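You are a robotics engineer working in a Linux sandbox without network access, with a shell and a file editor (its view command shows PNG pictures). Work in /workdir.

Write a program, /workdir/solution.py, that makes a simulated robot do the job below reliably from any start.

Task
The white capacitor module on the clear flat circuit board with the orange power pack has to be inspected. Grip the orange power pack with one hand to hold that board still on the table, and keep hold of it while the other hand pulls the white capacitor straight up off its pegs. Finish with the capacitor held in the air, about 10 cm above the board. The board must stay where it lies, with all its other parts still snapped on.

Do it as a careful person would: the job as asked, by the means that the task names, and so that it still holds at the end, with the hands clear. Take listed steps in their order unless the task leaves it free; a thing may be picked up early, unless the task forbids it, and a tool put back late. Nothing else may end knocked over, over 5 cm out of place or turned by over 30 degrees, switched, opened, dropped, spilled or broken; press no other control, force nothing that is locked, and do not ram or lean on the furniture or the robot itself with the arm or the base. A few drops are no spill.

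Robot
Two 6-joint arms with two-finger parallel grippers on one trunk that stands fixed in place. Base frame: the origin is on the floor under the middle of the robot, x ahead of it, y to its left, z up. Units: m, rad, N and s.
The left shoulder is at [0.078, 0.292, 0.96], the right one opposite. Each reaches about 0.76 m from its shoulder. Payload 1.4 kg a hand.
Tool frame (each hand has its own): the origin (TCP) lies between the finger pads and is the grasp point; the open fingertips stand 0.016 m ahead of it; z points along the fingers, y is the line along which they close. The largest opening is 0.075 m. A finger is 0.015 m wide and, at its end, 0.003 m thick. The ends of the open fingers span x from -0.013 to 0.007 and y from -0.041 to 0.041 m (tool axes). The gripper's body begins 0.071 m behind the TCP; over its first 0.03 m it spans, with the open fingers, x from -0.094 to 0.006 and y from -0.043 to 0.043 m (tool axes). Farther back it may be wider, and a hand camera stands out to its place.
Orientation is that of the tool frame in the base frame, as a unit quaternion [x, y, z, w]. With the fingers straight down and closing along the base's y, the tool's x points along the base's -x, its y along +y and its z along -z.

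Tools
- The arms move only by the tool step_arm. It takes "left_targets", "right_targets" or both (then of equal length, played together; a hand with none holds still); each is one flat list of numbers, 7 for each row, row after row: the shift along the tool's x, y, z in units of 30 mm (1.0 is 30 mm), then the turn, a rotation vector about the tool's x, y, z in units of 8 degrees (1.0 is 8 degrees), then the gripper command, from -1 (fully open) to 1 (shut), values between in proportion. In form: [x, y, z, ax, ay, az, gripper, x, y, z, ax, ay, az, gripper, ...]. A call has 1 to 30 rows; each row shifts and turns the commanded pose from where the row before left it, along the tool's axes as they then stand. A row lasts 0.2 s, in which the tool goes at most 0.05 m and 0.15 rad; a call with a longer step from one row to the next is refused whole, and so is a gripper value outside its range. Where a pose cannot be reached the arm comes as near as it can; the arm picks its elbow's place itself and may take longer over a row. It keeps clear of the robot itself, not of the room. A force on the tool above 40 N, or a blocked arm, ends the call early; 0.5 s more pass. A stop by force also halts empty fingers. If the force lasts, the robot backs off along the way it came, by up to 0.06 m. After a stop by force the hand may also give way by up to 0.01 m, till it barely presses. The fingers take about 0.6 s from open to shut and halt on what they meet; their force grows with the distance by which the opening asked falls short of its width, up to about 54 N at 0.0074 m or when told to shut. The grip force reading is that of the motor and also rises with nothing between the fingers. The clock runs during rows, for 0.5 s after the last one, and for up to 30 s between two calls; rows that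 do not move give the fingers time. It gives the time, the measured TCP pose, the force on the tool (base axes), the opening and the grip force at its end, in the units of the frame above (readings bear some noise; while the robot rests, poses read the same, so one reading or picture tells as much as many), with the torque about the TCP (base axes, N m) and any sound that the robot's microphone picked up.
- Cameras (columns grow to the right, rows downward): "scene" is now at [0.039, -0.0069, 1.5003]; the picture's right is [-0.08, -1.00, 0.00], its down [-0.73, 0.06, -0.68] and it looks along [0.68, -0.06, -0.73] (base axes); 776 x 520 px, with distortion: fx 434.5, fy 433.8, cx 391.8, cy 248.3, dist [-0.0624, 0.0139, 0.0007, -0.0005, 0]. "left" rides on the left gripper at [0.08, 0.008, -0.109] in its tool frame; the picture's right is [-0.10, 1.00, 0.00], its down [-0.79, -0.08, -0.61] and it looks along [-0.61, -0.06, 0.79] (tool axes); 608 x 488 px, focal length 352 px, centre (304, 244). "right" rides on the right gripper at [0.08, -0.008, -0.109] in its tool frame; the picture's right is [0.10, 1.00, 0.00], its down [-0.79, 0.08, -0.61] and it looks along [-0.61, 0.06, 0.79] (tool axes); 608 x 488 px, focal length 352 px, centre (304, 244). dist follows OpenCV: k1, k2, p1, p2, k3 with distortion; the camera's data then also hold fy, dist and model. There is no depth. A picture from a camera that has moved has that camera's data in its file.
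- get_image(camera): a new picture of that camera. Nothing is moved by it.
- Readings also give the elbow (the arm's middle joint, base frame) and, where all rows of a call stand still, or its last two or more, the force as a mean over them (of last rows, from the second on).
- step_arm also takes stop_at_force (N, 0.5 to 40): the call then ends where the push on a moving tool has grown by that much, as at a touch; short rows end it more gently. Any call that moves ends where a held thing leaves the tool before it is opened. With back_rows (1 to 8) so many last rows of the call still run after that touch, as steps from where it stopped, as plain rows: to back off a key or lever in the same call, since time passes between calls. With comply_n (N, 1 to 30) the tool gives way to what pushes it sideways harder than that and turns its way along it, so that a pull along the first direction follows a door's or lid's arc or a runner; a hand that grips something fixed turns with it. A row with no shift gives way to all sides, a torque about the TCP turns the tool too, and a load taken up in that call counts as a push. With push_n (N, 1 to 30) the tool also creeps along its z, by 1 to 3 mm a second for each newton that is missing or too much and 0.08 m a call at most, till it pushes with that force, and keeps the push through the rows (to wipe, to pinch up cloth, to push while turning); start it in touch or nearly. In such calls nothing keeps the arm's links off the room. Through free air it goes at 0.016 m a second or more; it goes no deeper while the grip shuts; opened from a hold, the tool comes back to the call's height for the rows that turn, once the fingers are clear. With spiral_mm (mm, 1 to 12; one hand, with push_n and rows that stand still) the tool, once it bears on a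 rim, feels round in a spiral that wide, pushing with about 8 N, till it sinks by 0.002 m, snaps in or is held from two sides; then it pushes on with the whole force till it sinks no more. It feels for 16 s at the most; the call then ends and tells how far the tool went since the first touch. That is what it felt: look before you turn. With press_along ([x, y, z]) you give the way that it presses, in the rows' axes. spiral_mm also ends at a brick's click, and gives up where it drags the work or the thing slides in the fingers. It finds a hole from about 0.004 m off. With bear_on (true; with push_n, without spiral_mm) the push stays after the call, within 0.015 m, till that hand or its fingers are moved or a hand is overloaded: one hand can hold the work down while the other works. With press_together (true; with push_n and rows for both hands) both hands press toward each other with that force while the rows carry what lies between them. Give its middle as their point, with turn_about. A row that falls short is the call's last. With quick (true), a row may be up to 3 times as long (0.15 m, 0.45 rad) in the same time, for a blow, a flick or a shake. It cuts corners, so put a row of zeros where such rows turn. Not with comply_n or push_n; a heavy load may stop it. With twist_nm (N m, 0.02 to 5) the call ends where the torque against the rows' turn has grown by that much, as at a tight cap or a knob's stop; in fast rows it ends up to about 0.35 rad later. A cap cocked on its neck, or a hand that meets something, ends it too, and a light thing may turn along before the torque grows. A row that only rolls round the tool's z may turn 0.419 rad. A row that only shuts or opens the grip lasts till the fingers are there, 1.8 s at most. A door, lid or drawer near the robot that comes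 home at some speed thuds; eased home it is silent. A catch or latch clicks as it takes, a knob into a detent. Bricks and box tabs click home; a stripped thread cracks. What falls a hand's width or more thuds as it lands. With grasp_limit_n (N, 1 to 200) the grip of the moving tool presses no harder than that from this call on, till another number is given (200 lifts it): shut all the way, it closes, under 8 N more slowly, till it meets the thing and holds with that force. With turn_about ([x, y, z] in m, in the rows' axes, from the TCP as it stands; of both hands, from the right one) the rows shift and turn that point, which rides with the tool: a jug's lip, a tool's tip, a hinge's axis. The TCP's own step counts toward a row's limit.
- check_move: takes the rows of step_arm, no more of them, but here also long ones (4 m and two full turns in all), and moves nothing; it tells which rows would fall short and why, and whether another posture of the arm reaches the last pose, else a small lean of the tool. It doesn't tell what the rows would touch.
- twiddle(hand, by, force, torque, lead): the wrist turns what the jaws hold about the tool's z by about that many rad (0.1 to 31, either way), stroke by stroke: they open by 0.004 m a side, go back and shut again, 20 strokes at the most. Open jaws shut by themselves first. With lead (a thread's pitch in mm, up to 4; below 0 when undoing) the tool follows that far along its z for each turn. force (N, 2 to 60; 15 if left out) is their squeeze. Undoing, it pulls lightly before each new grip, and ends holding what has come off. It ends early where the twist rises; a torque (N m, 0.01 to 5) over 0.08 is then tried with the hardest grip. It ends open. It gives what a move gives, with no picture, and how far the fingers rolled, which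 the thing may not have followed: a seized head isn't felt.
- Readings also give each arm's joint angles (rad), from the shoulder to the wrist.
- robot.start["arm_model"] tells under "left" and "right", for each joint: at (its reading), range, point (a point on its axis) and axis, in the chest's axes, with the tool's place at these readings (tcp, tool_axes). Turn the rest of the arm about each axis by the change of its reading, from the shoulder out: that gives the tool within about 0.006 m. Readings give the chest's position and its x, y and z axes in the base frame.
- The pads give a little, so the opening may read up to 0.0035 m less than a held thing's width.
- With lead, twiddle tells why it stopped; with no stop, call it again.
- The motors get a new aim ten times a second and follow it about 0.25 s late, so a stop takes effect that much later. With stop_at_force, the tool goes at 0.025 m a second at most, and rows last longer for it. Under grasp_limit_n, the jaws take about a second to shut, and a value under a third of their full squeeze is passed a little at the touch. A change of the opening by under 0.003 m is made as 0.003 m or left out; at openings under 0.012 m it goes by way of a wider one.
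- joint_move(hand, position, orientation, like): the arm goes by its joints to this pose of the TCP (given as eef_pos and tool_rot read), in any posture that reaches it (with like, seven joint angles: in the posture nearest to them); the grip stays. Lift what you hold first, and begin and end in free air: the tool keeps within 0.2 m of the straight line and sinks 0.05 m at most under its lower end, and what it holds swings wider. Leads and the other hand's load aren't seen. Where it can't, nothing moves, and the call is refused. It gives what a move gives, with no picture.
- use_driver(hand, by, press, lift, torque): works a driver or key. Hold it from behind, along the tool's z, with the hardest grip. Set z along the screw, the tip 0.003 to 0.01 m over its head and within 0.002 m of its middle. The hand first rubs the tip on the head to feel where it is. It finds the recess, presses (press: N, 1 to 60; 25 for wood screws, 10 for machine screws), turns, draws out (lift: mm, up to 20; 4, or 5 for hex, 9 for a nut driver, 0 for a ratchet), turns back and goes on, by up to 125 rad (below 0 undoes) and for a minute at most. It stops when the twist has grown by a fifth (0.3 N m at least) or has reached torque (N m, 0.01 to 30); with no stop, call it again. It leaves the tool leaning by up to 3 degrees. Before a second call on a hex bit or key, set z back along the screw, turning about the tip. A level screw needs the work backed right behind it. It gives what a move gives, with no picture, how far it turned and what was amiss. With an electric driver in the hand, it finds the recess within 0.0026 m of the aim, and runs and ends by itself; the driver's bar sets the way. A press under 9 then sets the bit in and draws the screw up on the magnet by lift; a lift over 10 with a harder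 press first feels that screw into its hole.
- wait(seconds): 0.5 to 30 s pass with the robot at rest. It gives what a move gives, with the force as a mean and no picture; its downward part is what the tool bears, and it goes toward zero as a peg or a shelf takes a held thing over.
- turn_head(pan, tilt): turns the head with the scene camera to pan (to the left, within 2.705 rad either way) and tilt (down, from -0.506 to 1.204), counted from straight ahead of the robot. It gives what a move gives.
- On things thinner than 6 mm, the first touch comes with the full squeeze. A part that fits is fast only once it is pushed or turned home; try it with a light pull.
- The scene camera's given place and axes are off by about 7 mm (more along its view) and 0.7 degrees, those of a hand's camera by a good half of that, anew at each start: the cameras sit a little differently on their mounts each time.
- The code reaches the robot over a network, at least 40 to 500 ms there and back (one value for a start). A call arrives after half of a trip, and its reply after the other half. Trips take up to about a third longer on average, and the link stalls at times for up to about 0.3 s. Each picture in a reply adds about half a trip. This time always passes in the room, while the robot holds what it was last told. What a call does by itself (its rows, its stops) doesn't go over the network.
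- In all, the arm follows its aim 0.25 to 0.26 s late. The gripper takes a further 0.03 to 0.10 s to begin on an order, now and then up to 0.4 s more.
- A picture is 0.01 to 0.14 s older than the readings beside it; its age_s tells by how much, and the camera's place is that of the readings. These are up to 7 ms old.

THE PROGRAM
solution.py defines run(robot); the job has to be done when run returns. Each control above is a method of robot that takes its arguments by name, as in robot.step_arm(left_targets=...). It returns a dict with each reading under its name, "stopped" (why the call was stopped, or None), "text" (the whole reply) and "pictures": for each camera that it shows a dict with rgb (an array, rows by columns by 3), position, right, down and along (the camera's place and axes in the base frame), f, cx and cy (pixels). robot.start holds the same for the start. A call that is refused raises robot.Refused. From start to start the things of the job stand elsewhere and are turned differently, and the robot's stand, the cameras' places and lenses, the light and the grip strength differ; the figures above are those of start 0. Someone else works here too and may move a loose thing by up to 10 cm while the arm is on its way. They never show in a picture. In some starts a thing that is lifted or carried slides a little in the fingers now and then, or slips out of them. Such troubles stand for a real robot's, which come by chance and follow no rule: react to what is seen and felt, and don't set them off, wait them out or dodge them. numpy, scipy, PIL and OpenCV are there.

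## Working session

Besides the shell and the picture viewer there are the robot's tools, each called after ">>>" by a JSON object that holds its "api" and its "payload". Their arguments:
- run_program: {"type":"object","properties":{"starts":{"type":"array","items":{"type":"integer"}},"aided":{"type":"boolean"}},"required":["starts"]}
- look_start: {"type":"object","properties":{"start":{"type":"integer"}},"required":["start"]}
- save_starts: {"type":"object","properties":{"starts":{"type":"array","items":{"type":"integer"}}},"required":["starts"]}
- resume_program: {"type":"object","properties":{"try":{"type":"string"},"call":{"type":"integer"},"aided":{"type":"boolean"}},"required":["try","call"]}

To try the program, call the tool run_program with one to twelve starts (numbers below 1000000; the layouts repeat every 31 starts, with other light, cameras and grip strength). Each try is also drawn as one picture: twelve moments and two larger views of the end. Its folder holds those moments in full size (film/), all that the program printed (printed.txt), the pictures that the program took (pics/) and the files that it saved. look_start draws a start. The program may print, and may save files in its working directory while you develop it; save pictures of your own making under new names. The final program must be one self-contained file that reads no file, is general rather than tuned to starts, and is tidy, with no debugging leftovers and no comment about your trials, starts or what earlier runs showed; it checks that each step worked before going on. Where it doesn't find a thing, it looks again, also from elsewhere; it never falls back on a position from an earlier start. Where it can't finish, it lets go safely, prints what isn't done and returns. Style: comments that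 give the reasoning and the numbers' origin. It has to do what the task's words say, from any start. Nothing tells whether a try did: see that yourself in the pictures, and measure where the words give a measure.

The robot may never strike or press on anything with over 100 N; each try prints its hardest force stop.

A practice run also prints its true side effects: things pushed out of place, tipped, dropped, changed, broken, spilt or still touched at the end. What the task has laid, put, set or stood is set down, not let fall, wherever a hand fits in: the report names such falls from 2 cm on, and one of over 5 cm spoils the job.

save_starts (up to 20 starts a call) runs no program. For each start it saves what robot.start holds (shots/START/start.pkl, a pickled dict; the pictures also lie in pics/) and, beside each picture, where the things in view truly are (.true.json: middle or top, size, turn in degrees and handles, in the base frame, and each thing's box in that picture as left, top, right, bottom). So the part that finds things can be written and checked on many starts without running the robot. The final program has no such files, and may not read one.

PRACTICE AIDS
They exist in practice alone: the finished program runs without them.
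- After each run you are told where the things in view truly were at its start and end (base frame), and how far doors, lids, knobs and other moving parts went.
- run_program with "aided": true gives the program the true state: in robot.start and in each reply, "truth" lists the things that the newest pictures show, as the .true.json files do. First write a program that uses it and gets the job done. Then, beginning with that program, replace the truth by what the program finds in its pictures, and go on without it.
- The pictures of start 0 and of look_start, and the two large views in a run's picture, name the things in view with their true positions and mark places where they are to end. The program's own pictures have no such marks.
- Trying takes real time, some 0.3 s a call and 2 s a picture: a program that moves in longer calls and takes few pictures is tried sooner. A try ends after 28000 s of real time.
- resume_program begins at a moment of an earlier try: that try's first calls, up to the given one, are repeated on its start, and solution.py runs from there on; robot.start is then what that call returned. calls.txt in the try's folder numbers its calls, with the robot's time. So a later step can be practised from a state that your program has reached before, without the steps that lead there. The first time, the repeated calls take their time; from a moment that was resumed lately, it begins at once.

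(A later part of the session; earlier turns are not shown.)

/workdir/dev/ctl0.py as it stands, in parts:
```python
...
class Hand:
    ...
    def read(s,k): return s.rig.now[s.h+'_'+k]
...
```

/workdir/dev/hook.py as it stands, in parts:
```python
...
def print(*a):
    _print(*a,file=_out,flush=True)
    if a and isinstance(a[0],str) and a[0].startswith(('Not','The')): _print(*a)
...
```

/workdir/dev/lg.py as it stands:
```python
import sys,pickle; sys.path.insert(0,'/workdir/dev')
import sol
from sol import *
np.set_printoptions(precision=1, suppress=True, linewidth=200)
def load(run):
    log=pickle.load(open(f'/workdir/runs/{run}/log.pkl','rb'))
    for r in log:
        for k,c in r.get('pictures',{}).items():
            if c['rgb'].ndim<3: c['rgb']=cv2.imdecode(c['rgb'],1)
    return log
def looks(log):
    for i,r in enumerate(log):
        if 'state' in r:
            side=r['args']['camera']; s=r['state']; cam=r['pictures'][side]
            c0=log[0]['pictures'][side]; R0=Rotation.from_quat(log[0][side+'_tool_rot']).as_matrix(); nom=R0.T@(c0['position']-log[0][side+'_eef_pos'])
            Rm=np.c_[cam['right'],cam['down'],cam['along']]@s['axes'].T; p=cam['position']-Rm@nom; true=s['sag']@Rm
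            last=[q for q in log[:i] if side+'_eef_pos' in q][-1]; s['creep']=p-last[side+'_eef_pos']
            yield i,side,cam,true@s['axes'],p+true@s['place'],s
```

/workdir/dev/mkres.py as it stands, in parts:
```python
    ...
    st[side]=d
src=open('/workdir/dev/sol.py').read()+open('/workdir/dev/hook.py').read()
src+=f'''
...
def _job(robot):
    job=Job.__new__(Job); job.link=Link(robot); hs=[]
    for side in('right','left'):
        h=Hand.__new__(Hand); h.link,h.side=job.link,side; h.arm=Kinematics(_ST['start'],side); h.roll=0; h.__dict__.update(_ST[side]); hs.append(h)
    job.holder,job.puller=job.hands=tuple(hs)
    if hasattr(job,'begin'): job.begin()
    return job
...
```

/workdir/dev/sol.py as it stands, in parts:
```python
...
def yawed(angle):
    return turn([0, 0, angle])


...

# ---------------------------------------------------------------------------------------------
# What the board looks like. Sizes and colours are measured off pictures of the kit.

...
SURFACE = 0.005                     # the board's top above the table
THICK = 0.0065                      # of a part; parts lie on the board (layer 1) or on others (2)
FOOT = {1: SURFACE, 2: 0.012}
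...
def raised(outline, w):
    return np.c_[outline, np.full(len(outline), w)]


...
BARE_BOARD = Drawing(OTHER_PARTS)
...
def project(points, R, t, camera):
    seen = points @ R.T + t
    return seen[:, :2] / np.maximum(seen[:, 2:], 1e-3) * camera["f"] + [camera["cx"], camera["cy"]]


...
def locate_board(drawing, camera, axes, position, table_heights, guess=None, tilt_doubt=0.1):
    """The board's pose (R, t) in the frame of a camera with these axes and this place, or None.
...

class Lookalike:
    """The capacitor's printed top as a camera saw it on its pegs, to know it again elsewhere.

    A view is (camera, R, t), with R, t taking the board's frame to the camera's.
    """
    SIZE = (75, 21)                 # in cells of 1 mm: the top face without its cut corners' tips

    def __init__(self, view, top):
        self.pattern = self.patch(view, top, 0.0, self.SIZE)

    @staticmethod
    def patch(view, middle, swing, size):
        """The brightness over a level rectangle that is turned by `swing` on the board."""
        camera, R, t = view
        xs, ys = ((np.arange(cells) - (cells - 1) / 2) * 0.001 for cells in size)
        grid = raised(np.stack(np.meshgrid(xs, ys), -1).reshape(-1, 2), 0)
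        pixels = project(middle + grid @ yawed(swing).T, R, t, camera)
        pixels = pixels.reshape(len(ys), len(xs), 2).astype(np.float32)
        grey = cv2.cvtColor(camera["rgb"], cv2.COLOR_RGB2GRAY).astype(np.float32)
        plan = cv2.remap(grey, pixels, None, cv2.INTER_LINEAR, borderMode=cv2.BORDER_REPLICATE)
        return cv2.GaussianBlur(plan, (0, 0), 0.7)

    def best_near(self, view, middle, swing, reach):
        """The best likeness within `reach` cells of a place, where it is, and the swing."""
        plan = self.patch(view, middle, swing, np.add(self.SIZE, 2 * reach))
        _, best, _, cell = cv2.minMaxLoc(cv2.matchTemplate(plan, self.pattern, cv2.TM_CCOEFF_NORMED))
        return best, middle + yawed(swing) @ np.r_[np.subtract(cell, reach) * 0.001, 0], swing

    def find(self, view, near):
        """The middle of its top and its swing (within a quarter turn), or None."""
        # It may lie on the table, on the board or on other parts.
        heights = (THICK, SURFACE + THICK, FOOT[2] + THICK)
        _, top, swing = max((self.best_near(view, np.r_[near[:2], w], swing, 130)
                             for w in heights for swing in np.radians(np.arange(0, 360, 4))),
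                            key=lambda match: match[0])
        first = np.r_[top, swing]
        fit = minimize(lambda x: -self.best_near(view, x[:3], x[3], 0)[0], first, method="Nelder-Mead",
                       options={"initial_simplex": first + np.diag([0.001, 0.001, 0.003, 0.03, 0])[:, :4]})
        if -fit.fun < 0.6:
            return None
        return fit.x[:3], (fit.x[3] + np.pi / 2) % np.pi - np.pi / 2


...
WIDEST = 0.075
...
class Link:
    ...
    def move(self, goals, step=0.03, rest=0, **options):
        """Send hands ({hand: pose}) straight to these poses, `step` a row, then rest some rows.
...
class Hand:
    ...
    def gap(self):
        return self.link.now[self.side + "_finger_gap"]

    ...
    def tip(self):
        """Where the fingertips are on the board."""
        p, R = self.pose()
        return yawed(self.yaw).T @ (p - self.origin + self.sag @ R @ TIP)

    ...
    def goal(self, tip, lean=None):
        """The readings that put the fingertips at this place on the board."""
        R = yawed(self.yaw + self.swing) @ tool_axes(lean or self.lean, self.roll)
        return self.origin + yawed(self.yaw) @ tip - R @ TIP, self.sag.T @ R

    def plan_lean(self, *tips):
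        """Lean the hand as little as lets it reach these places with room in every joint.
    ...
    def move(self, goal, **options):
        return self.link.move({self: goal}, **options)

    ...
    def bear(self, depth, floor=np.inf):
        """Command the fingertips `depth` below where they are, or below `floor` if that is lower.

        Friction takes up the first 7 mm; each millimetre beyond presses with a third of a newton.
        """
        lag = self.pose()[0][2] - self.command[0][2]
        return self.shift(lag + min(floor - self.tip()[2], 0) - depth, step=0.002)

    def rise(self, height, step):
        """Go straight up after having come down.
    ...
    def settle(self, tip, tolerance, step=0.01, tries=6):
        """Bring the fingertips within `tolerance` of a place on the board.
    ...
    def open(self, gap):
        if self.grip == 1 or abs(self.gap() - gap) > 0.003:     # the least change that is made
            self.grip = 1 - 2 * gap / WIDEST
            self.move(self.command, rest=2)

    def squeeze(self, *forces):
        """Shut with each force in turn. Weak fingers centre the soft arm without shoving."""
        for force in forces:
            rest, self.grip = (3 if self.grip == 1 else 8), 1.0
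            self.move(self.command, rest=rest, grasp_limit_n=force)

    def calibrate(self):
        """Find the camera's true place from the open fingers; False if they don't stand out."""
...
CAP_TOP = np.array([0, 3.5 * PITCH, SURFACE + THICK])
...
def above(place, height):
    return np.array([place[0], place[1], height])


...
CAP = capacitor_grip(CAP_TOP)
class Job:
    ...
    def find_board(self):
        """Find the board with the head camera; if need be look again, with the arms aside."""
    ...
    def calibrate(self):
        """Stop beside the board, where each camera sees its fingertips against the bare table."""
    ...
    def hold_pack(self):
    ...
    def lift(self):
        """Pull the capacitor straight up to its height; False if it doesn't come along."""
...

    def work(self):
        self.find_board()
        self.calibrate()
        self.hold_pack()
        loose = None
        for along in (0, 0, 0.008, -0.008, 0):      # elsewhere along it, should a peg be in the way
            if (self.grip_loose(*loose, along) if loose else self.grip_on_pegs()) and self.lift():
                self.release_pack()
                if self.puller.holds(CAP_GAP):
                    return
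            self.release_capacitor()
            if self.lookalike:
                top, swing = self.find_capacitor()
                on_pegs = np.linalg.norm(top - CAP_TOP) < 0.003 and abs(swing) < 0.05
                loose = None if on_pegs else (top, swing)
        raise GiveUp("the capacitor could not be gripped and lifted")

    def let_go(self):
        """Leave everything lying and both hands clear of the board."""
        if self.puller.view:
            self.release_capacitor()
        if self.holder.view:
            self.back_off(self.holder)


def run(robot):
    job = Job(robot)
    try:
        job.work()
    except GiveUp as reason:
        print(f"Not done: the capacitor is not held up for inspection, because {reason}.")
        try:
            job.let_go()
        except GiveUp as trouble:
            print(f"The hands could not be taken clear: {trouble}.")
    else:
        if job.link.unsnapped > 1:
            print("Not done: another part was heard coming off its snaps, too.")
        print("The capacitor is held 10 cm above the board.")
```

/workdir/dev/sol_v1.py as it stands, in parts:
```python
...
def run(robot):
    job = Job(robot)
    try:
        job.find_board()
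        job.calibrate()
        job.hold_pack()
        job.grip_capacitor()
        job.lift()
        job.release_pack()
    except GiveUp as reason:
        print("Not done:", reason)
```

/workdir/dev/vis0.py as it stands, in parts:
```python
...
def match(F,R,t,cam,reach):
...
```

```bash
cd /workdir && cat dev/closing2.py; python3 dev/closing2.py 'runs/015_*' | cut -c1-200 | head -50; grep -n "squeeze\|shift(-\|open(0.02" runs/015_start40/solution.py | head
```

```text
import sys,glob,re
for d in sorted(glob.glob(sys.argv[1])):
    L=open(d+'/trace.txt').read().split('\n')
    L2=[l for l in L if re.match(r'\d+ L ',l) or '!!' in l or 'lean left' in l]
    for i,l in enumerate(L2):
        m=re.search(r'gap ([\d.]+)',l)
        if m and float(m.group(1))<30:
            print('==',d,[x for x in L2[:i] if 'lean' in x][-1], 'POP' if 'pop' in L2[i-1] else '')
            j=i-1
            if '!!' in L2[j]: j-=1
            for x in L2[j-1:i+2]:
                if '!!' not in x: print(x[:100])
            break
== runs/015_start40    lean left 14 
23 L tip [-3.  98.8  6.9] lag [ 1.2 -2.3  6.5] F [ 0.1 -0.7  1.7] gap 35.9 0.1  t 35.4
24 L tip [-2.6 99.   5.1] lag [ 1.5 -2.  10.7] F [ 0.8 -0.4  3.7] gap 35.9 0.0  t 36.9
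25 L tip [-1.4 98.2  5. ] lag [ 2.8 -2.3 10.6] F [ 0.8 -0.8  3.5] gap 22.2 5.4  t 40.3
26 L tip [-1.4 98.2  5. ] lag [ 2.8 -2.3 10.6] F [-0.2 -0.7  3. ] gap 21.5 17.6  t 41.8
== runs/015_start41    lean left 18 POP
25 L tip [-3.6 97.9  6.3] lag [ 1.  -3.3  6.6] F [ 0.  -0.3  1.6] gap 35.9 0.1  t 48.3
26 L tip [-3.5 97.8  5.6] lag [ 1.1 -3.4 11.9] F [-1.1 -1.2  3.4] gap 35.9 0.1  t 50.0
27 L tip [-2.1 98.4  5.5] lag [ 2.2 -2.4 11.8] F [-2.9  0.2  3.4] gap 21.9 7.2  t 53.8
28 L tip [-2.  98.5  5.5] lag [ 2.2 -2.3 11.8] F [-2.5  0.7  3.7] gap 21.6 19.1  t 55.5
== runs/015_start42    lean left 14 
27 L tip [-3.1 98.2  5.8] lag [ 1.7 -1.7  7.6] F [ 0.9 -0.1  1.7] gap 36.0 0.1  t 37.9
28 L tip [-3.1 98.5  4.3] lag [ 1.6 -1.4 12.1] F [ 4.3 -1.8  5.7] gap 35.8 0.1  t 39.2
29 L tip [-2.5 97.   4.5] lag [ 2.6 -2.5 12.3] F [-1.2  0.7  3.7] gap 22.1 6.1  t 42.4
30 L tip [-2.3 97.3  4.5] lag [ 2.7 -2.1 12.3] F [-0.3 -0.1  5.1] gap 21.5 16.9  t 43.8
== runs/015_start43    lean left 22 POP
23 L tip [-4.2 98.5  6.4] lag [ 1.2 -1.4  7.8] F [-0.8 -0.2  2.1] gap 36.0 0.1  t 39.2
24 L tip [-3.9 98.3  5.2] lag [ 1.5 -1.4 12.6] F [ 1.9 -2.4  4.6] gap 36.0 0.3  t 40.7
25 L tip [-3.6 98.3  5. ] lag [ 1.8 -1.3 12.4] F [-2.3  1.   2.6] gap 21.9 8.7  t 44.3
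26 L tip [-3.6 98.3  5. ] lag [ 1.8 -1.3 12.4] F [-3.6  0.6  3.9] gap 21.6 18.4  t 45.9
== runs/015_start44    lean left 20 POP
23 L tip [-4.  98.   6.3] lag [ 1.1 -1.1  7.3] F [-0.7 -1.   1.2] gap 36.0 0.0  t 39.4
24 L tip [-3.8 98.1  4.9] lag [ 1.3 -0.9 11.9] F [-2.   0.4  3.6] gap 36.0 0.4  t 41.0
25 L tip [-3.  97.6  5.2] lag [ 2.1 -1.  12.2] F [-4.5  2.7  2.8] gap 22.1 6.2  t 44.5
26 L tip [-3.  97.6  5.2] lag [ 2.1 -1.  12.2] F [-5.   2.   2.4] gap 21.4 16.8  t 46.0
== runs/015_start45    lean left 18 POP
25 L tip [-3.1 97.3  6. ] lag [ 3.2 -2.1 10.3] F [0. 0. 2.] gap 36.0 0.0  t 36.0
26 L tip [-2.3 97.9  5.1] lag [ 3.8 -1.3 15.4] F [0.  0.6 5.2] gap 36.0 0.0  t 37.4
27 L tip [-0.7 96.7  5.3] lag [ 5.5 -1.9 15.6] F [-0.8  0.4  4.9] gap 22.0 8.7  t 41.0
28 L tip [-0.6 96.8  5.3] lag [ 5.6 -1.8 15.6] F [-1.5  0.1  3.7] gap 21.6 18.5  t 42.4
== runs/015_start46    lean left 18 POP
25 L tip [-2.7 97.7  6.2] lag [ 1.4 -1.9  7. ] F [ 0.2 -0.3  2.3] gap 35.9 0.2  t 36.4
26 L tip [-2.8 97.7  5. ] lag [ 1.3 -1.9 11.8] F [-0.2 -0.8  3.9] gap 35.9 0.2  t 37.8
27 L tip [-1.9 97.1  5. ] lag [ 2.3 -2.1 11.8] F [0.1 0.4 4.2] gap 21.9 7.0  t 41.2
28 L tip [-1.8 97.4  5. ] lag [ 2.3 -1.8 11.8] F [-0.8  0.6  4.6] gap 21.6 18.0  t 42.5
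== runs/015_start47    lean left 18 POP
23 L tip [-3.1 98.   5.7] lag [ 2.1 -1.   7.1] F [-0.8 -0.7  1.8] gap 36.0 0.1  t 44.0
24 L tip [-3.2 98.1  4.6] lag [ 2.  -0.9 12. ] F [ 2.8 -1.   5.4] gap 36.0 0.1  t 45.8
25 L tip [-2.2 98.1  4.6] lag [ 2.8 -0.6 12. ] F [-1.4  0.   2.8] gap 22.0 8.0  t 49.5
26 L tip [-2.4 97.8  4.6] lag [ 2.7 -0.9 12. ] F [-1.9  0.8  3.9] gap 21.5 15.8  t 51.2
== runs/015_start48    lean left 20 
24 L tip [-3.5 97.   4.7] lag [ 3.8 -1.4  6.6] F [ 4.  -1.2  2.3] gap 35.9 0.0  t 44.8
25 L tip [-3.6 96.4  4.1] lag [ 3.8 -2.  12. ] F [ 4.7 -1.1  5.8] gap 35.9 0.2  t 46.5
26 L tip [-2.2 97.   4. ] lag [ 4.7 -1.  11.9] F [-0.9  1.   3.8] gap 22.1 4.1  t 50.1
27 L tip [-1.8 97.5  4.2] lag [ 4.9 -0.3 12.1] F [ 2.4 -1.3  4.4] gap 21.4 17.2  t 51.8
== runs/015_start49    lean left 16 POP
24 L tip [-4.  97.1  6.1] lag [ 2.1 -0.5  6.7] F [0.4 0.  1.9] gap 36.0 0.1  t 38.0
25 L tip [-3.6 97.2  5.5] lag [ 2.4 -0.3 12.1] F [1.3 0.7 4.8] gap 36.0 0.5  t 39.5
26 L tip [-2.9 98.   5.5] lag [ 2.8  0.6 12.1] F [1.8 0.1 4.4] gap 22.0 9.4  t 43.0
27 L tip [-2.9 97.9  5.5] lag [ 2.8  0.5 12.1] F [3.8 0.  3.8] gap 21.7 19.7  t 44.5
544:    def squeeze(self, *forces):
690:                # A hard squeeze on the tapered housing would lever the pack off its snaps.
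691:                self.holder.squeeze(5, 12)
693:                    self.holder.shift(-0.010, step=0.002)
702:                hand.shift(-0.006, step=0.002)
703:                hand.squeeze(6, 20, 200)
```

```bash
cd /workdir && for r in 020_start47 021_start47 022_start43 023_start47 024_start43; do echo "== $r"; sed -n '/^def exp/,/^def _run/p' runs/$r/solution.py | head -14 | cut -c1-170; grep -E "^[0-9]+ L|!!" runs/$r/trace.txt | head -9 | sed -E 's/lag \[[^]]*\] //; s/F \[[^]]*\] //' | cut -c1-90; done; grep -B2 -A2 "heard" runs/031_start76/trace.txt | cut -c1-150
```

```text
== 020_start47
def exp(job):
    h=job.puller
    h.squeeze(6,20)
    print('pops',job.link.pops)
    resnap(job)
    job.descend(h,CAP,CAP_OPENING)
    h.shift(-0.006,step=0.002)
    h.squeeze(6,20,200)
    h.rise(0.02,step=0.003)
    print('pops',job.link.pops)

def _run(robot): exp(_job(robot))
   !! 1 ['heard: pop']
1 L tip [-2.2 98.1  4.6] gap 22.0 7.7  t 49.5
2 L tip [-2.4 97.8  4.6] gap 21.5 15.7  t 51.2
3 L tip [-1.4 95.4  5.8] gap 35.7 0.1  t 53.4
4 L tip [ 0.7 92.6 11.2] gap 35.7 0.1  t 55.9
5 L tip [-0.5 92.7 30.6] gap 35.7 0.1  t 57.8
6 L tip [-0.2 92.5 32.8] gap 11.6 0.0  t 60.6
8 L tip [15.6 93.5 25.4] gap 11.6 0.0  t 63.8
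9 L tip [14.2 97.4 15.8] gap 11.6 0.0  t 65.4
== 021_start47
def exp(job):
    h=job.puller
    job.holder.shift(0.010,step=0.002); job.holder.open(0.064); job.holder.rise(0.004,0.002)
    h.squeeze(6,20,200)
    _print('pops',job.link.pops)

def _run(robot): exp(_job(robot))
   !! 5 ['heard: pop']
5 L tip [-2.4 97.8  4.7] gap 22.0 6.5  t 56.4
6 L tip [-2.4 97.7  4.8] gap 21.5 15.7  t 58.1
7 L tip [-2.3 97.8  4.7] gap 21.2 52.9  t 59.8
== 022_start43
def exp(job):
    h=job.puller
    job.holder.shift(0.010,step=0.002); job.holder.open(0.064); job.holder.rise(0.004,0.002)
    h.squeeze(6,20,200)
    _print('pops',job.link.pops)

def _run(robot): exp(_job(robot))
   !! 5 ['heard: pop']
5 L tip [-2.5 97.4  5.3] gap 21.9 8.0  t 50.4
6 L tip [-2.5 97.4  5.3] gap 21.6 18.2  t 51.9
   !! 7 ['heard: snap']
7 L tip [-2.6 97.6  5.4] gap 21.3 50.1  t 53.5
== 023_start47
def exp(job):
    h=job.puller
    h.squeeze(200)
    h.rise(0.01,0.002)

def _run(robot): exp(_job(robot))
   !! 1 ['heard: pop']
1 L tip [-1.6 97.2  4.8] gap 21.2 53.0  t 48.7
2 L tip [-0.8 94.6 11.2] gap 21.2 53.4  t 51.0
3 L tip [-2.2 95.8 17.4] gap 21.2 53.4  t 53.1
== 024_start43
def exp(job):
    h=job.puller
    h.squeeze(200)
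    h.rise(0.01,0.002)

def _run(robot): exp(_job(robot))
   !! 1 ['heard: pop']
1 L tip [-3.9 98.7  5. ] gap 21.3 52.0  t 43.5
2 L tip [-3.4 97.2 11.5] gap 21.3 52.1  t 45.7
3 L tip [-4.7 99.1 18.5] gap 21.3 52.0  t 47.6
   23 L look True [(14, 0.67)] cal [ 70.5   7.  -97.8] tip [-3.4 97.5 33.8] o [536.7  -7.4 804.7] yaw 17.9 sag [1.3 3.8 0. ]
24 L tip [-3.5 97.7  6.1] lag [ 1.1 -2.1  7. ] rot [-0.1  0.5 -0.1] F [-1.4 -0.2  0.9] gap 35.9 0.0  t 37.2
   !! 25 ['heard: pop']
25 L tip [-3.3 97.7  5.4] lag [ 1.3 -2.1  6.3] rot [ 0.   0.6 -0.1] F [-3.5  0.8  0.6] gap 22.2 1.5  t 38.7
26 L tip [-3.2 97.7  4.7] lag [ 1.4 -2.  11.7] rot [ 0.   0.6 -0.1] F [-1.2  0.6  2.8] gap 22.2 2.1  t 40.2
```

```bash
cd /workdir && sed -i "s/h.roll=0; /h.roll=8 if side=='right' else 0; h.swing=0.0; h.view=None; /; s/job.holder,job.puller=job.hands=tuple(hs)/job.holder,job.puller=job.hands=tuple(hs); job.lookalike=None; job.taken_from=CAP/" dev/mkres.py && cat > dev/e8.py <<'E'
_TRUTH=False
def exp(job):
    h=job.puller; L=job.link; rng=np.random.default_rng(SEED)
    for k in range(N):
        out=[h.tip()*1e3]
        def note(n): out.append(f'{n}:{L.unsnapped} g{h.gap()*1e3:.1f} v{h.tip()[1]*1e3:.1f} w{h.tip()[2]*1e3:.1f} t{L.now["clock"]}')
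        close(h,note)
        _print('CYC',k,*out)
        if L.unsnapped: break
        h.bear(0.003); h.open(0.036); h.rise(0.015,0.005)
        if L.unsnapped: _print('popped on release'); break
        place=CAP+rng.uniform(-1,1,3)*[0.002,0.0007,0.001]
        h.settle(above(place,0.03),[0.006,0.003,0.006],step=0.005,tries=3)
        h.settle(place,[0.003,0.001,0.003],step=0.004,tries=8)
E
cat > /tmp/b.py <<'E'
SEED=1;N=6
def close(h,note):
    for g in (0.0285,0.025,0.0218):
        h.grip=1-2*g/WIDEST; h.move(h.command,rest=1)
    note('touch')
    h.bear(0.012,SURFACE); note('bear')
    h.squeeze(6,20,200); note('sq')
E
cat dev/e8.py >> /tmp/b.py; python3 dev/mkres.py 031_start76 24 /tmp/b.py; grep -n "step_arm" runs/031_start76/calls.txt | sed -n 14,18p | cut -c1-100; head -c 600 runs/031_start76/calls.txt
```

```text
24:24 37.2 s step_arm
25:25 38.7 s step_arm
26:26 40.2 s step_arm
27:27 42.8 s step_arm
28:28 44.3 s step_arm
1 0.1 s get_image
2 6.0 s step_arm
3 6.1 s get_image
4 6.4 s get_image
5 8.7 s step_arm
6 8.8 s get_image
7 9.3 s get_image
8 11.8 s step_arm
9 12.1 s get_image
10 14.0 s step_arm
11 16.1 s step_arm
12 16.3 s get_image
13 19.8 s step_arm
14 21.1 s step_arm
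15 24.7 s step_arm
16 26.6 s step_arm
17 28.1 s step_arm
18 28.2 s get_image
19 30.5 s step_arm
20 30.6 s get_image
21 32.4 s step_arm
22 34.5 s step_arm
23 34.7 s get_image
24 37.2 s step_arm
25 38.7 s step_arm
26 40.2 s step_arm
27 42.8 s step_arm
28 44.3 s step_arm
29 45.8 s step_arm
30 47.8 s step_arm
31 49.9 s step_arm
32 50.1 s get_ima
```

>>> {"api": "resume_program", "payload": {"try": "031_start76", "call": 24}}

```text
start 76: the program ran to its end; ended at 48 s after 7 calls; force stops 0; side effects: work board is still touched; power pack is still touched; picture: runs/032_start76/film.png
truly, at the start (base frame, m): power pack middle [0.508, -0.116, 0.816], turned 20.0 degrees; capacitor module middle [0.506, 0.092, 0.81], turned 20.0 degrees; lead middle [0.488, -0.135, 0.843]; jack plug middle [0.491, -0.1, 0.835], turned 20.0 degrees; tapped resistor middle [0.509, 0.004, 0.81], turned 20.0 degrees; short link middle [0.524, -0.08, 0.81], turned 20.0 degrees; upper medium link middle [0.552, 0.049, 0.817], turned 20.0 degrees; main switch middle [0.554, -0.129, 0.824], slid to 0.0 (shut 0.0, open 0.006); short link middle [0.556, 0.08, 0.81], turned 20.0 degrees; short link middle [0.523, -0.036, 0.817], turned 20.0 degrees; lower medium link middle [0.528, -0.049, 0.81], turned 20.0 degrees; slide switch module middle [0.557, -0.128, 0.817], turned 20.0 degrees; short link middle [0.548, 0.018, 0.81], turned 20.0 degrees; circuit board middle [0.54, 0.0, 0.804], turned 20.0 degrees; tapped resistor middle [0.588, 0.032, 0.81], turned 20.0 degrees; short link middle [0.595, -0.069, 0.817], turned 20.0 degrees
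truly, at the end (base frame, m): power pack middle [0.509, -0.116, 0.816], turned 20.0 degrees; capacitor module middle [0.507, 0.094, 0.81], turned 20.0 degrees; jack plug middle [0.491, -0.099, 0.835], turned 20.0 degrees; lead middle [0.488, -0.135, 0.843]; short link middle [0.525, -0.08, 0.81], turned 20.0 degrees; short link middle [0.556, 0.081, 0.81], turned 20.0 degrees; slide switch module middle [0.557, -0.127, 0.817], turned 20.0 degrees; upper medium link middle [0.552, 0.05, 0.817], turned 20.0 degrees; lower medium link middle [0.528, -0.048, 0.81], turned 20.0 degrees; short link middle [0.524, -0.035, 0.817], turned 20.0 degrees; short link middle [0.549, 0.019, 0.81], turned 20.0 degrees; tapped resistor middle [0.509, 0.004, 0.81], turned 20.0 degrees; circuit board middle [0.54, 0.001, 0.804], turned 20.0 degrees; tapped resistor middle [0.588, 0.033, 0.81], turned 20.0 degrees; short link middle [0.595, -0.069, 0.817], turned 20.0 degrees; tapped resistor middle [0.591, -0.056, 0.81], turned 20.0 degrees
truly, parts that move: main switch slides from 0 (shut) to 6 (open) mm: 0 at the start, 0 to 0 on the way, -0 at the end
CYC 0 [-3.2 97.7  6.2] touch:1 g22.2 v98.2 w4.9 t40.8 bear:1 g22.2 v98.2 w4.4 t42.3 sq:1 g21.1 v98.6 w4.4 t48.1
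```

>>> {"api": "resume_program", "payload": {"try": "031_start65", "call": 24}}

```text
start 65: the program ran to its end; ended at 51 s after 7 calls; force stops 0; side effects: work board is still touched; power pack is still touched; picture: runs/033_start65/film.png
truly, at the start (base frame, m): power pack middle [0.508, -0.066, 0.816], turned 20.0 degrees; capacitor module middle [0.506, 0.142, 0.81], turned 20.0 degrees; lead middle [0.488, -0.085, 0.843]; jack plug middle [0.491, -0.05, 0.835], turned 20.0 degrees; tapped resistor middle [0.509, 0.054, 0.81], turned 20.0 degrees; short link middle [0.524, -0.03, 0.81], turned 20.0 degrees; main switch middle [0.554, -0.079, 0.824], slid to 0.0 (shut 0.0, open 0.006); slide switch module middle [0.557, -0.078, 0.817], turned 20.0 degrees; short link middle [0.523, 0.014, 0.817], turned 20.0 degrees; upper medium link middle [0.552, 0.099, 0.817], turned 20.0 degrees; lower medium link middle [0.528, 0.001, 0.81], turned 20.0 degrees; short link middle [0.556, 0.13, 0.81], turned 20.0 degrees; short link middle [0.548, 0.068, 0.81], turned 20.0 degrees; circuit board middle [0.54, 0.05, 0.804], turned 20.0 degrees; tapped resistor middle [0.588, 0.082, 0.81], turned 20.0 degrees; short link middle [0.595, -0.019, 0.817], turned 20.0 degrees
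truly, at the end (base frame, m): power pack middle [0.509, -0.066, 0.816], turned 20.0 degrees; capacitor module middle [0.507, 0.142, 0.81], turned 20.0 degrees; jack plug middle [0.491, -0.05, 0.835], turned 20.0 degrees; lead middle [0.488, -0.085, 0.843]; short link middle [0.525, -0.03, 0.81], turned 20.0 degrees; short link middle [0.556, 0.13, 0.81], turned 20.0 degrees; upper medium link middle [0.552, 0.099, 0.817], turned 20.0 degrees; slide switch module middle [0.557, -0.078, 0.817], turned 20.0 degrees; lower medium link middle [0.529, 0.001, 0.81], turned 20.0 degrees; short link middle [0.524, 0.014, 0.817], turned 20.0 degrees; short link middle [0.549, 0.068, 0.81], turned 20.0 degrees; tapped resistor middle [0.509, 0.054, 0.81], turned 20.0 degrees; circuit board middle [0.54, 0.05, 0.804], turned 20.0 degrees; tapped resistor middle [0.588, 0.082, 0.81], turned 20.0 degrees; short link middle [0.596, -0.019, 0.817], turned 20.0 degrees; tapped resistor middle [0.591, -0.006, 0.81], turned 20.0 degrees
truly, parts that move: main switch slides from 0 (shut) to 6 (open) mm: 0 at the start, 0 to 0 on the way, -0 at the end
CYC 0 [ 15.8 150.2   2.4] touch:0 g22.4 v150.7 w1.7 t43.6 bear:1 g21.3 v150.8 w0.8 t45.8 sq:1 g21.3 v150.4 w1.1 t51.2
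```

```bash
cd /workdir && python3 - <<'E'
s=open('dev/sol.py').read()
def rep(a,b):
    global s
    assert s.count(a)==1,(s.count(a),a)
    s=s.replace(a,b)
rep('''    def work(self):
        self.find_board()
        self.calibrate()
        self.hold_pack()
        loose = None
''','''    def take_capacitor(self):
        """Pull the capacitor off and hold it up; if it slips out, find it and pick it up again."""
        loose = None
''')
rep('''        job.work()
''','''        job.find_board()
        job.calibrate()
        job.hold_pack()
        job.take_capacitor()
''')
open('dev/sol.py','w').write(s)
E
cat > dev/e9.py <<'E'
_TRUTH=False
def exp(job):
    h=job.puller; rng=np.random.default_rng(SEED); lift=Job.lift; drops=[0]; find=Lookalike.find
    def f(self,view,near):
        t0=_tm.process_time(); r=find(self,view,near)
        _print('find',None if r is None else (r[0]*1e3,round(np.degrees(r[1]),1),round(self.best_near(view,*r,0)[0],2),round(self.best_near(view,r[0],r[1]+np.pi,0)[0],2)),round(_tm.process_time()-t0,1),len(_LOG)); return r
    Lookalike.find=f
    def l(self):
        ok=lift(self); _print('lift',ok,len(_LOG),round(h.gap()*1e3,1))
        if ok and drops[0]<N:
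            drops[0]+=1
            h.swing=rng.uniform(-1,1)*SW
            p=CAP+np.r_[rng.uniform(-1,1,2)*OFF,rng.uniform(0.03,0.1)]; h.plan_lean(p); h.lean+=rng.uniform(-1,1)*TILT
            h.move(h.goal(p),rest=1); _print('drop at',h.tip()*1e3,round(np.degrees(h.swing)))
            h.open(0.03); h.squeeze(200)
            return False if drops[0]%2 else True
        return ok
    Job.lift=l
    for k in range(3):
        try:
            job.take_capacitor(); _print('done',job.link.unsnapped); break
        except GiveUp as e: _print('GiveUp',e); job.let_go(); break
E
(echo "SEED=1;N=3;SW=0.4;OFF=0.015;TILT=0"; cat dev/e9.py) > /tmp/b.py; python3 dev/mkres.py 031_start76 17 /tmp/b.py
```

```text
(no output)
```

>>> {"api": "resume_program", "payload": {"try": "031_start76", "call": 17}}

```text
start 76: the program ran to its end; ended at 89 s after 37 calls; force stops 0; side effects: power pack is still touched; picture: runs/034_start76/film.png
truly, at the start (base frame, m): power pack middle [0.508, -0.116, 0.816], turned 20.0 degrees; capacitor module middle [0.506, 0.092, 0.81], turned 20.0 degrees; lead middle [0.488, -0.135, 0.843]; jack plug middle [0.491, -0.1, 0.835], turned 20.0 degrees; tapped resistor middle [0.509, 0.004, 0.81], turned 20.0 degrees; short link middle [0.524, -0.08, 0.81], turned 20.0 degrees; upper medium link middle [0.552, 0.049, 0.817], turned 20.0 degrees; main switch middle [0.554, -0.129, 0.824], slid to 0.0 (shut 0.0, open 0.006); short link middle [0.556, 0.08, 0.81], turned 20.0 degrees; short link middle [0.523, -0.036, 0.817], turned 20.0 degrees; lower medium link middle [0.528, -0.049, 0.81], turned 20.0 degrees; slide switch module middle [0.557, -0.128, 0.817], turned 20.0 degrees; short link middle [0.548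, 0.018, 0.81], turned 20.0 degrees; circuit board middle [0.54, 0.0, 0.804], turned 20.0 degrees; tapped resistor middle [0.588, 0.032, 0.81], turned 20.0 degrees; short link middle [0.595, -0.069, 0.817], turned 20.0 degrees
truly, at the end (base frame, m): power pack middle [0.509, -0.116, 0.816], turned 20.0 degrees; capacitor module middle [0.528, 0.088, 0.81], turned 64.0 degrees; jack plug middle [0.492, -0.099, 0.835], turned 20.0 degrees; lead middle [0.488, -0.135, 0.843]; short link middle [0.526, -0.08, 0.81], turned 20.0 degrees; slide switch module middle [0.558, -0.128, 0.817], turned 20.0 degrees; lower medium link middle [0.529, -0.049, 0.81], turned 20.0 degrees; short link middle [0.524, -0.035, 0.817], turned 20.0 degrees; short link middle [0.596, -0.069, 0.817], turned 20.0 degrees; tapped resistor middle [0.591, -0.056, 0.81], turned 20.0 degrees; tapped resistor middle [0.51, 0.004, 0.81], turned 20.0 degrees; fuse module middle [0.61, -0.109, 0.81], turned 20.0 degrees; circuit board middle [0.541, 0.0, 0.804], turned 20.0 degrees; short link middle [0.557, 0.081, 0.81], turned 20.0 degrees; upper medium link middle [0.553, 0.049, 0.817], turned 20.0 degrees; resistor module middle [0.618, -0.046, 0.81], turned 20.0 degrees
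truly, parts that move: main switch slides from 0 (shut) to 6 (open) mm: 0 at the start, 0 to 0 on the way, 0 at the end
lift True 20 21.1
drop at [ 11.1  87.7 107.8] 1
find None 2.5 29
find None 2.3 31
find None 2.1 33
find None 2.5 35
find None 2.2 37
GiveUp the capacitor slipped out of the fingers and is nowhere to be seen
```

```bash
cd /workdir && cat > dev/t11.py <<'E'
from lg import *
run=sys.argv[1]
log=load(run)
V=[]
for i,r in enumerate(log):
    if 'state' in r and r['args']['camera']=='left' and r['state']['ok']:
        s=r['state']; cam=r['pictures']['left']; ax=np.c_[cam['right'],cam['down'],cam['along']]
        f=locate_board(BARE_BOARD,cam,s['sag']@ax,cam['position'],[s['origin'][2]],(s['origin'],s['yaw']))
        V.append((i,(cam,*f)))
pickle.dump(V,open(f'/tmp/V_{run}.pkl','wb'))
print([i for i,_ in V])
lk=Lookalike(V[0][1],CAP_TOP)
ims=[cv2.cvtColor(v[0]['rgb'],cv2.COLOR_RGB2BGR) for i,v in V if i in map(int,sys.argv[2:])]
p=cv2.resize(lk.pattern,None,fx=3,fy=3,interpolation=cv2.INTER_CUBIC); ims[0][-63:,:225]=np.clip(p,0,255)[...,None]
cv2.imwrite('/tmp/a.png',np.hstack(ims))
E
cd dev && python3 t11.py 034_start76 1 28
```

```text
[1, 3, 6, 15, 18, 19, 28, 30, 32, 34, 36]
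```

View /tmp/a.png

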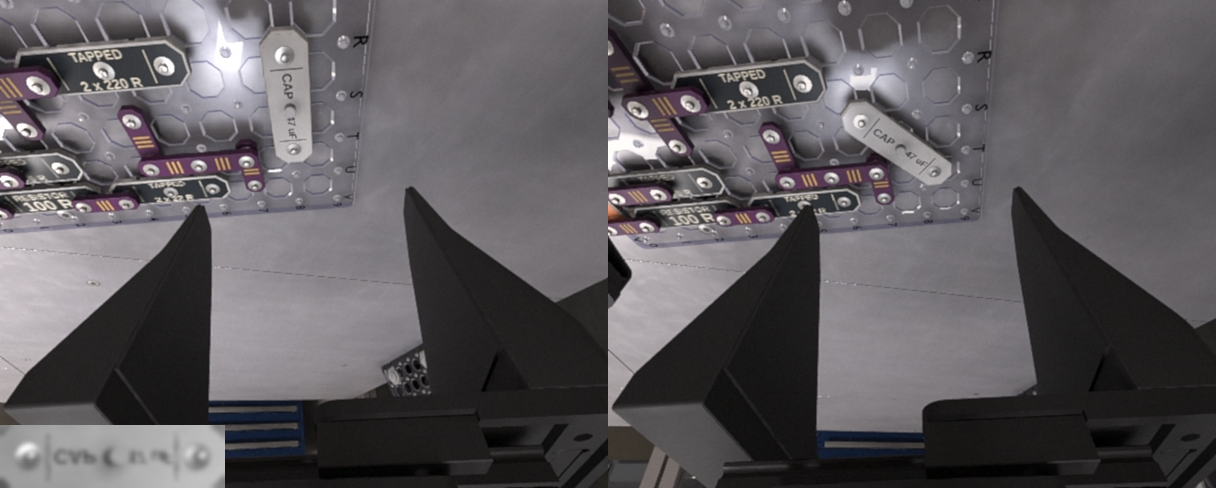

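```bash
cd /workdir && cat > dev/t12.py <<'E'
from lg import *
V=pickle.load(open('/tmp/V_034_start76.pkl','rb'))
lk=Lookalike(V[0][1],CAP_TOP)
for i,v in V[6:]:
    ms=sorted((lk.best_near(v,np.r_[CAP_TOP[:2],w],s,130) for w in (0.0065,0.0115,0.0185) for s in np.radians(np.arange(0,360,4))),key=lambda m:-m[0])
    print(i,[(round(m[0],2),*np.round(m[1]*1e3),round(np.degrees(m[2]))) for m in ms[:3]], [(round(m[0],2),*np.round(m[1]*1e3),round(np.degrees(m[2]))) for m in ms if np.linalg.norm(m[1][:2]-[0.019,0.087])<0.01][:1])
E
cd dev && python3 t12.py | sed 's/np.float64//g'
```

```text
28 [(0.57, (30.0), (66.0), (6.0), 96), (0.57, (-18.0), (169.0), (18.0), 0), (0.57, (-49.0), (174.0), (18.0), 52)] [(0.53, (17.0), (86.0), (12.0), 44)]
30 [(0.58, (29.0), (67.0), (6.0), 96), (0.58, (25.0), (67.0), (12.0), 96), (0.57, (28.0), (65.0), (6.0), 100)] [(0.53, (23.0), (78.0), (18.0), 72)]
32 [(0.59, (-3.0), (139.0), (6.0), 184), (0.58, (-5.0), (140.0), (12.0), 184), (0.57, (44.0), (81.0), (18.0), 76)] []
34 [(0.59, (27.0), (69.0), (12.0), 96), (0.59, (32.0), (67.0), (6.0), 96), (0.59, (21.0), (70.0), (18.0), 92)] []
36 [(0.57, (-29.0), (-1.0), (18.0), 340), (0.57, (-26.0), (-6.0), (12.0), 340), (0.57, (-24.0), (-10.0), (6.0), 340)] [(0.46, (24.0), (81.0), (18.0), 68)]
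```

```bash
cd /workdir && cat > dev/t12.py <<'E'
from lg import *
import time
V=pickle.load(open('/tmp/V_034_start76.pkl','rb'))
def mk(size,s1,s2,clip):
    class L(Lookalike):
        SIZE=size
        @staticmethod
        def patch(view,middle,swing,size):
            camera,R,t=view; m=6
            xs, ys = ((np.arange(cells+2*m) - (cells+2*m - 1) / 2) * 0.001 for cells in size)
            grid = raised(np.stack(np.meshgrid(xs, ys), -1).reshape(-1, 2), 0)
            pixels = project(middle + grid @ yawed(swing).T, R, t, camera).reshape(len(ys), len(xs), 2).astype(np.float32)
            grey = np.log(cv2.GaussianBlur(cv2.cvtColor(camera["rgb"], cv2.COLOR_RGB2GRAY).astype(np.float32),(0,0),0.6)+12)
            plan = cv2.remap(grey, pixels, None, cv2.INTER_LINEAR, borderMode=cv2.BORDER_REPLICATE)
            d=cv2.GaussianBlur(plan,(0,0),s1)-cv2.GaussianBlur(plan,(0,0),s2)
            return np.clip(d,-clip,clip)[m:-m,m:-m]
    return L(V[0][1],CAP_TOP)
for par in [((69,15),0.6,2,1),((69,15),0.6,2,0.06),((61,15),0.6,1.5,0.06),((83,27),0.6,2,0.06),((75,21),0.7,3,0.1)]:
    lk=mk(*par); print(par)
    for i,v in V[6:]:
        ms=sorted((lk.best_near(v,np.r_[CAP_TOP[:2],w],s,130) for w in (0.0065,0.0115,0.0185) for s in np.radians(np.arange(0,360,4))),key=lambda m:-m[0])
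        good=[m for m in ms if np.linalg.norm(m[1][:2]-[0.018,0.086])<0.008 and abs(np.degrees(m[2])%180-44)<9]; bad=[m for m in ms if np.linalg.norm(m[1][:2]-[0.018,0.086])>0.015]
        print('  ',i,[f'{m[0]:.2f} {m[1]*1e3} {np.degrees(m[2]):.0f}' for m in good[:1]+bad[:1]])
E
cd dev && python3 t12.py
```

```text
((69, 15), 0.6, 2, 1)
   28 ['0.67 [16.8 86.4 11.5] 44', '0.42 [91.1 70.8  6.5] 88']
   30 ['0.71 [16.8 86.4 11.5] 44', '0.47 [86.2 45.  11.5] 88']
   32 ['0.48 [16.8 86.4 11.5] 44', '0.46 [ 86.  129.   11.5] 92']
   34 ['0.71 [16.8 86.4 11.5] 44', '0.43 [ 84.  127.   11.5] 92']
   36 ['0.66 [19.6 86.3  6.5] 44', '0.48 [92.2 43.8  6.5] 88']
((69, 15), 0.6, 2, 0.06)
   28 ['0.71 [16.8 86.4 11.5] 44', '0.37 [75.8 62.3 18.5] 268']
   30 ['0.71 [16.8 86.4 11.5] 44', '0.38 [75.9 37.3 18.5] 268']
   32 ['0.50 [16.8 86.4 11.5] 44', '0.37 [ 88.9 -20.2   6.5] 268']
   34 ['0.70 [16.8 86.4 11.5] 44', '0.36 [19.1 44.3 18.5] 268']
   36 ['0.65 [19.6 86.3  6.5] 44', '0.38 [ 89.9 -21.2   6.5] 268']
((61, 15), 0.6, 1.5, 0.06)
   28 ['0.70 [16.8 86.4 11.5] 44', '0.33 [75.8 62.3 18.5] 268']
   30 ['0.70 [16.8 86.4 11.5] 44', '0.35 [91.2 15.8  6.5] 88']
   32 ['0.49 [16.8 86.4 11.5] 44', '0.34 [ 86.  129.   11.5] 92']
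   34 ['0.68 [16.8 86.4 11.5] 44', '0.33 [19.1 44.3 18.5] 268']
   36 ['0.66 [19.6 86.3  6.5] 44', '0.36 [92.2 15.7  6.5] 88']
((83, 27), 0.6, 2, 0.06)
   28 ['0.69 [16.8 86.4 11.5] 44', '0.49 [ 76.2 190.5  11.5] 216']
   30 ['0.61 [16.8 86.4 11.5] 44', '0.45 [98.3 47.5 11.5] 88']
   32 ['0.55 [11.2 89.3 18.5] 44', '0.45 [123.6  64.6  11.5] 164']
   34 ['0.58 [16.1 87.1 11.5] 44', '0.46 [ 52.  191.4  11.5] 216']
   36 ['0.62 [16.8 87.8 11.5] 44', '0.44 [93.6 26.7 18.5] 88']
((75, 21), 0.7, 3, 0.1)
   28 ['0.76 [16.8 86.4 11.5] 44', '0.56 [-117.2   68.3   18.5] 340']
   30 ['0.76 [16.8 86.4 11.5] 44', '0.50 [-132.7   72.8   18.5] 156']
   32 ['0.61 [16.8 86.4 11.5] 44', '0.52 [115.3  50.4   6.5] 344']
   34 ['0.74 [16.8 86.4 11.5] 44', '0.54 [-132.3  126.8    6.5] 184']
   36 ['0.70 [16.8 87.8 11.5] 44', '0.56 [-44.  137.   11.5] 0']
```

```bash
cd /workdir && python3 - <<'E'
s=open('dev/sol.py').read()
a=s.index('class Lookalike:'); b=s.index('# ---------------------------------------------------------------------------------------------\n# The arms')
s=s[:a]+'''class Lookalike:
    """The print on the capacitor as a camera saw it on its pegs, to know it again elsewhere.

    A view is (camera, R, t), with R, t taking the board's frame to the camera's.
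    """
    SIZE = np.array([69, 15])       # in cells of 1 mm: the top face without its rim
    BORDER = 6                      # cells that the blur spoils

    def __init__(self, view, top):
        self.pattern = self.detail(view, top, 0.0, self.SIZE)

    def detail(self, view, middle, swing, size):
        """The fine lines in a level rectangle that is turned by `swing` on the board."""
        camera, R, t = view
        xs, ys = ((np.arange(cells) - (cells - 1) / 2) * 0.001 for cells in size + 2 * self.BORDER)
        grid = raised(np.stack(np.meshgrid(xs, ys), -1).reshape(-1, 2), 0)
        pixels = project(middle + grid @ yawed(swing).T, R, t, camera).reshape(len(ys), len(xs), 2)
        grey = cv2.GaussianBlur(cv2.cvtColor(camera["rgb"], cv2.COLOR_RGB2GRAY), (0, 0), 0.6)
        plan = cv2.remap(np.log(grey + np.float32(12)), pixels.astype(np.float32), None,
                         cv2.INTER_LINEAR, borderMode=cv2.BORDER_REPLICATE)
        fine = cv2.GaussianBlur(plan, (0, 0), 0.6) - cv2.GaussianBlur(plan, (0, 0), 2)
        # Clipped to the print's own contrast, or the dark parts' edges would outweigh it.
        return np.clip(fine, -0.06, 0.06)[self.BORDER:-self.BORDER, self.BORDER:-self.BORDER]

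    def best_near(self, view, middle, swing, reach):
        """The best likeness within `reach` cells of a place, where it is, and the swing."""
        plan = self.detail(view, middle, swing, self.SIZE + 2 * reach)
        likeness = cv2.matchTemplate(plan, self.pattern, cv2.TM_CCOEFF_NORMED)
        _, best, _, cell = cv2.minMaxLoc(likeness)
        return best, middle + yawed(swing) @ np.r_[np.subtract(cell, reach) * 0.001, 0], swing

    def find(self, view, near):
        """The middle of its top and its swing (within a quarter turn), or None."""
        heights = (THICK, SURFACE + THICK, FOOT[2] + THICK)     # on the table, the board, a part
        _, top, swing = max((self.best_near(view, np.r_[near[:2], w], swing, 130)
                             for w in heights for swing in np.radians(np.arange(0, 360, 4))),
                            key=lambda match: match[0])
        first = np.r_[top, swing]
        simplex = first + np.vstack([np.diag([0.001, 0.001, 0.003, 0.03]), np.zeros(4)])
        fit = minimize(lambda x: -self.best_near(view, x[:3], x[3], 0)[0], first,
                       method="Nelder-Mead", options={"initial_simplex": simplex})
        if -fit.fun < 0.55:         # the print scores about 0.7, other parts and the board 0.4
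            return None
        return fit.x[:3], (fit.x[3] + np.pi / 2) % np.pi - np.pi / 2


'''+s[b:]
open('dev/sol.py','w').write(s)
E
sed -i "s/h.view=None; /h.view=1; /" dev/mkres.py
cat > dev/t12.py <<'E'
from lg import *
import time
V=pickle.load(open(f'/tmp/V_{sys.argv[1]}.pkl','rb'))
lk=Lookalike(V[0][1],CAP_TOP)
for i,v in V:
    t=time.time(); r=lk.find(v,CAP_TOP)
    print(i,r and (r[0]*1e3,round(np.degrees(r[1]),1),[round(lk.best_near(v,r[0],r[1]+a,0)[0],2) for a in(0,np.pi)]),round(time.time()-t,1))
E
cd dev; python3 t12.py 034_start76; cd ..; python3 dev/mkres.py 031_start76 17 /tmp/b.py
```

```text
1 (array([ 0. , 98. , 11.5]), np.float64(0.0), [1.0, 0.13]) 2.3
3 (array([ 0. , 97.9, 11.4]), np.float64(0.5), [0.75, 0.28]) 2.4
6 (array([ 1.6, 98. ,  9.9]), np.float64(0.5), [0.71, 0.29]) 2.6
15 None 2.7
18 None 2.8
19 None 2.6
28 (array([17.6, 86.1, 10.3]), np.float64(43.4), [0.74, 0.15]) 2.6
30 (array([17.1, 86.5, 11.2]), np.float64(43.9), [0.73, 0.12]) 2.6
32 None 2.6
34 (array([17.9, 86.6, 10.3]), np.float64(43.5), [0.74, 0.13]) 2.6
36 (array([17.2, 87.1, 10.8]), np.float64(44.2), [0.72, 0.2]) 2.7
```

>>> {"api": "resume_program", "payload": {"try": "031_start76", "call": 17}}

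```text
start 76: the program ran to its end; ended at 104 s after 43 calls; force stops 0; side effects: capacitor tipped; picture: runs/035_start76/film.png
truly, at the start (base frame, m): power pack middle [0.508, -0.116, 0.816], turned 20.0 degrees; capacitor module middle [0.506, 0.092, 0.81], turned 20.0 degrees; lead middle [0.488, -0.135, 0.843]; jack plug middle [0.491, -0.1, 0.835], turned 20.0 degrees; tapped resistor middle [0.509, 0.004, 0.81], turned 20.0 degrees; short link middle [0.524, -0.08, 0.81], turned 20.0 degrees; upper medium link middle [0.552, 0.049, 0.817], turned 20.0 degrees; main switch middle [0.554, -0.129, 0.824], slid to 0.0 (shut 0.0, open 0.006); short link middle [0.556, 0.08, 0.81], turned 20.0 degrees; short link middle [0.523, -0.036, 0.817], turned 20.0 degrees; lower medium link middle [0.528, -0.049, 0.81], turned 20.0 degrees; slide switch module middle [0.557, -0.128, 0.817], turned 20.0 degrees; short link middle [0.548, 0.018, 0.81], turned 20.0 degrees; circuit board middle [0.54, 0.0, 0.804], turned 20.0 degrees; tapped resistor middle [0.588, 0.032, 0.81], turned 20.0 degrees; short link middle [0.595, -0.069, 0.817], turned 20.0 degrees
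truly, at the end (base frame, m): power pack middle [0.509, -0.115, 0.816], turned 20.0 degrees; capacitor module middle [0.526, 0.088, 0.814], turned 25.0 degrees; lead middle [0.489, -0.134, 0.843]; jack plug middle [0.492, -0.099, 0.835], turned 20.0 degrees; main switch middle [0.555, -0.128, 0.824], slid to -0.0 (shut 0.0, open 0.006); short link middle [0.525, -0.079, 0.81], turned 20.0 degrees; slide switch module middle [0.558, -0.127, 0.817], turned 20.0 degrees; short link middle [0.557, 0.081, 0.81], turned 20.0 degrees; upper medium link middle [0.553, 0.05, 0.817], turned 20.0 degrees; lower medium link middle [0.529, -0.048, 0.81], turned 20.0 degrees; short link middle [0.524, -0.035, 0.817], turned 20.0 degrees; short link middle [0.549, 0.019, 0.81], turned 20.0 degrees; tapped resistor middle [0.51, 0.005, 0.81], turned 20.0 degrees; short link middle [0.596, -0.068, 0.817], turned 20.0 degrees; tapped resistor middle [0.591, -0.055, 0.81], turned 20.0 degrees; tapped resistor middle [0.589, 0.033, 0.81], turned 20.0 degrees
truly, parts that move: main switch slides from 0 (shut) to 6 (open) mm: 0 at the start, 0 to 0 on the way, -0 at the end
lift True 21 21.1
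drop at [ 11.1  86.5 106.6] 1
find None 2.4 30
find None 3.0 32
find None 3.3 34
find None 2.9 36
find None 3.3 38
GiveUp the capacitor slipped out of the fingers and is nowhere to be seen
```

```bash
cd /workdir/dev && python3 t11.py 035_start76 29 33
```

```text
[1, 3, 6, 15, 18, 20, 29, 31, 33, 35, 37]Traceback (most recent call last):
  File "/workdir/dev/t11.py", line 14, in <module>
    p=cv2.resize(lk.pattern,None,fx=3,fy=3,interpolation=cv2.INTER_CUBIC); ims[0][-63:,:225]=np.clip(p,0,255)[...,None]
                                                                           ~~~~~~^^^^^^^^^^^
ValueError: could not broadcast input array from shape (45,207,1) into shape (63,225,3)
```

View /tmp/a.png

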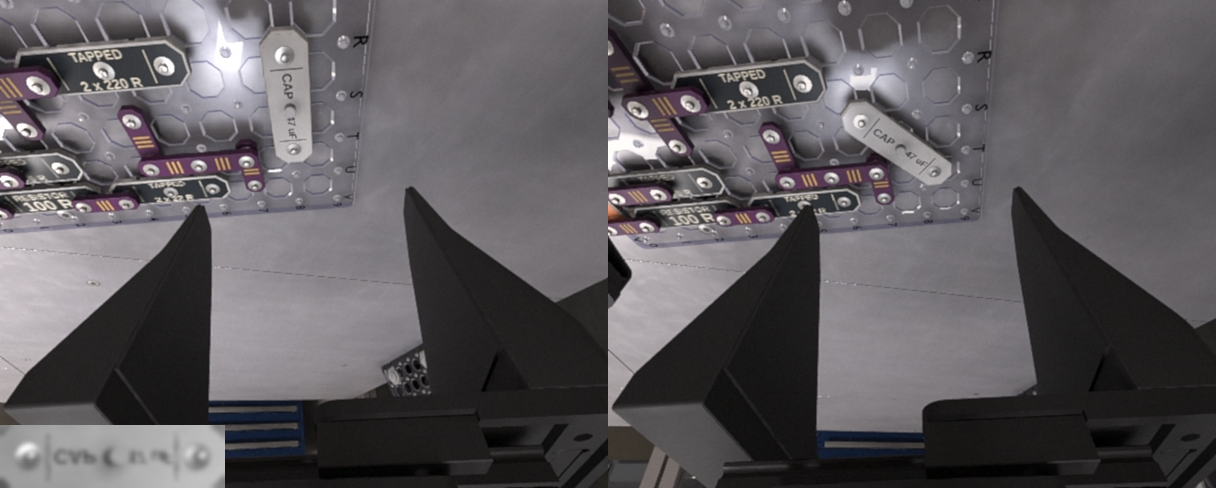

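```bash
cd /workdir/dev && sed -i '/^p=cv2.resize/d; s/np.hstack(ims))/np.hstack([cv2.resize(im[:240,140:440],None,fx=1.6,fy=1.6) for im in ims]))/' t11.py && python3 t11.py 035_start76 29 33
```

```text
[1, 3, 6, 15, 18, 20, 29, 31, 33, 35, 37]
```

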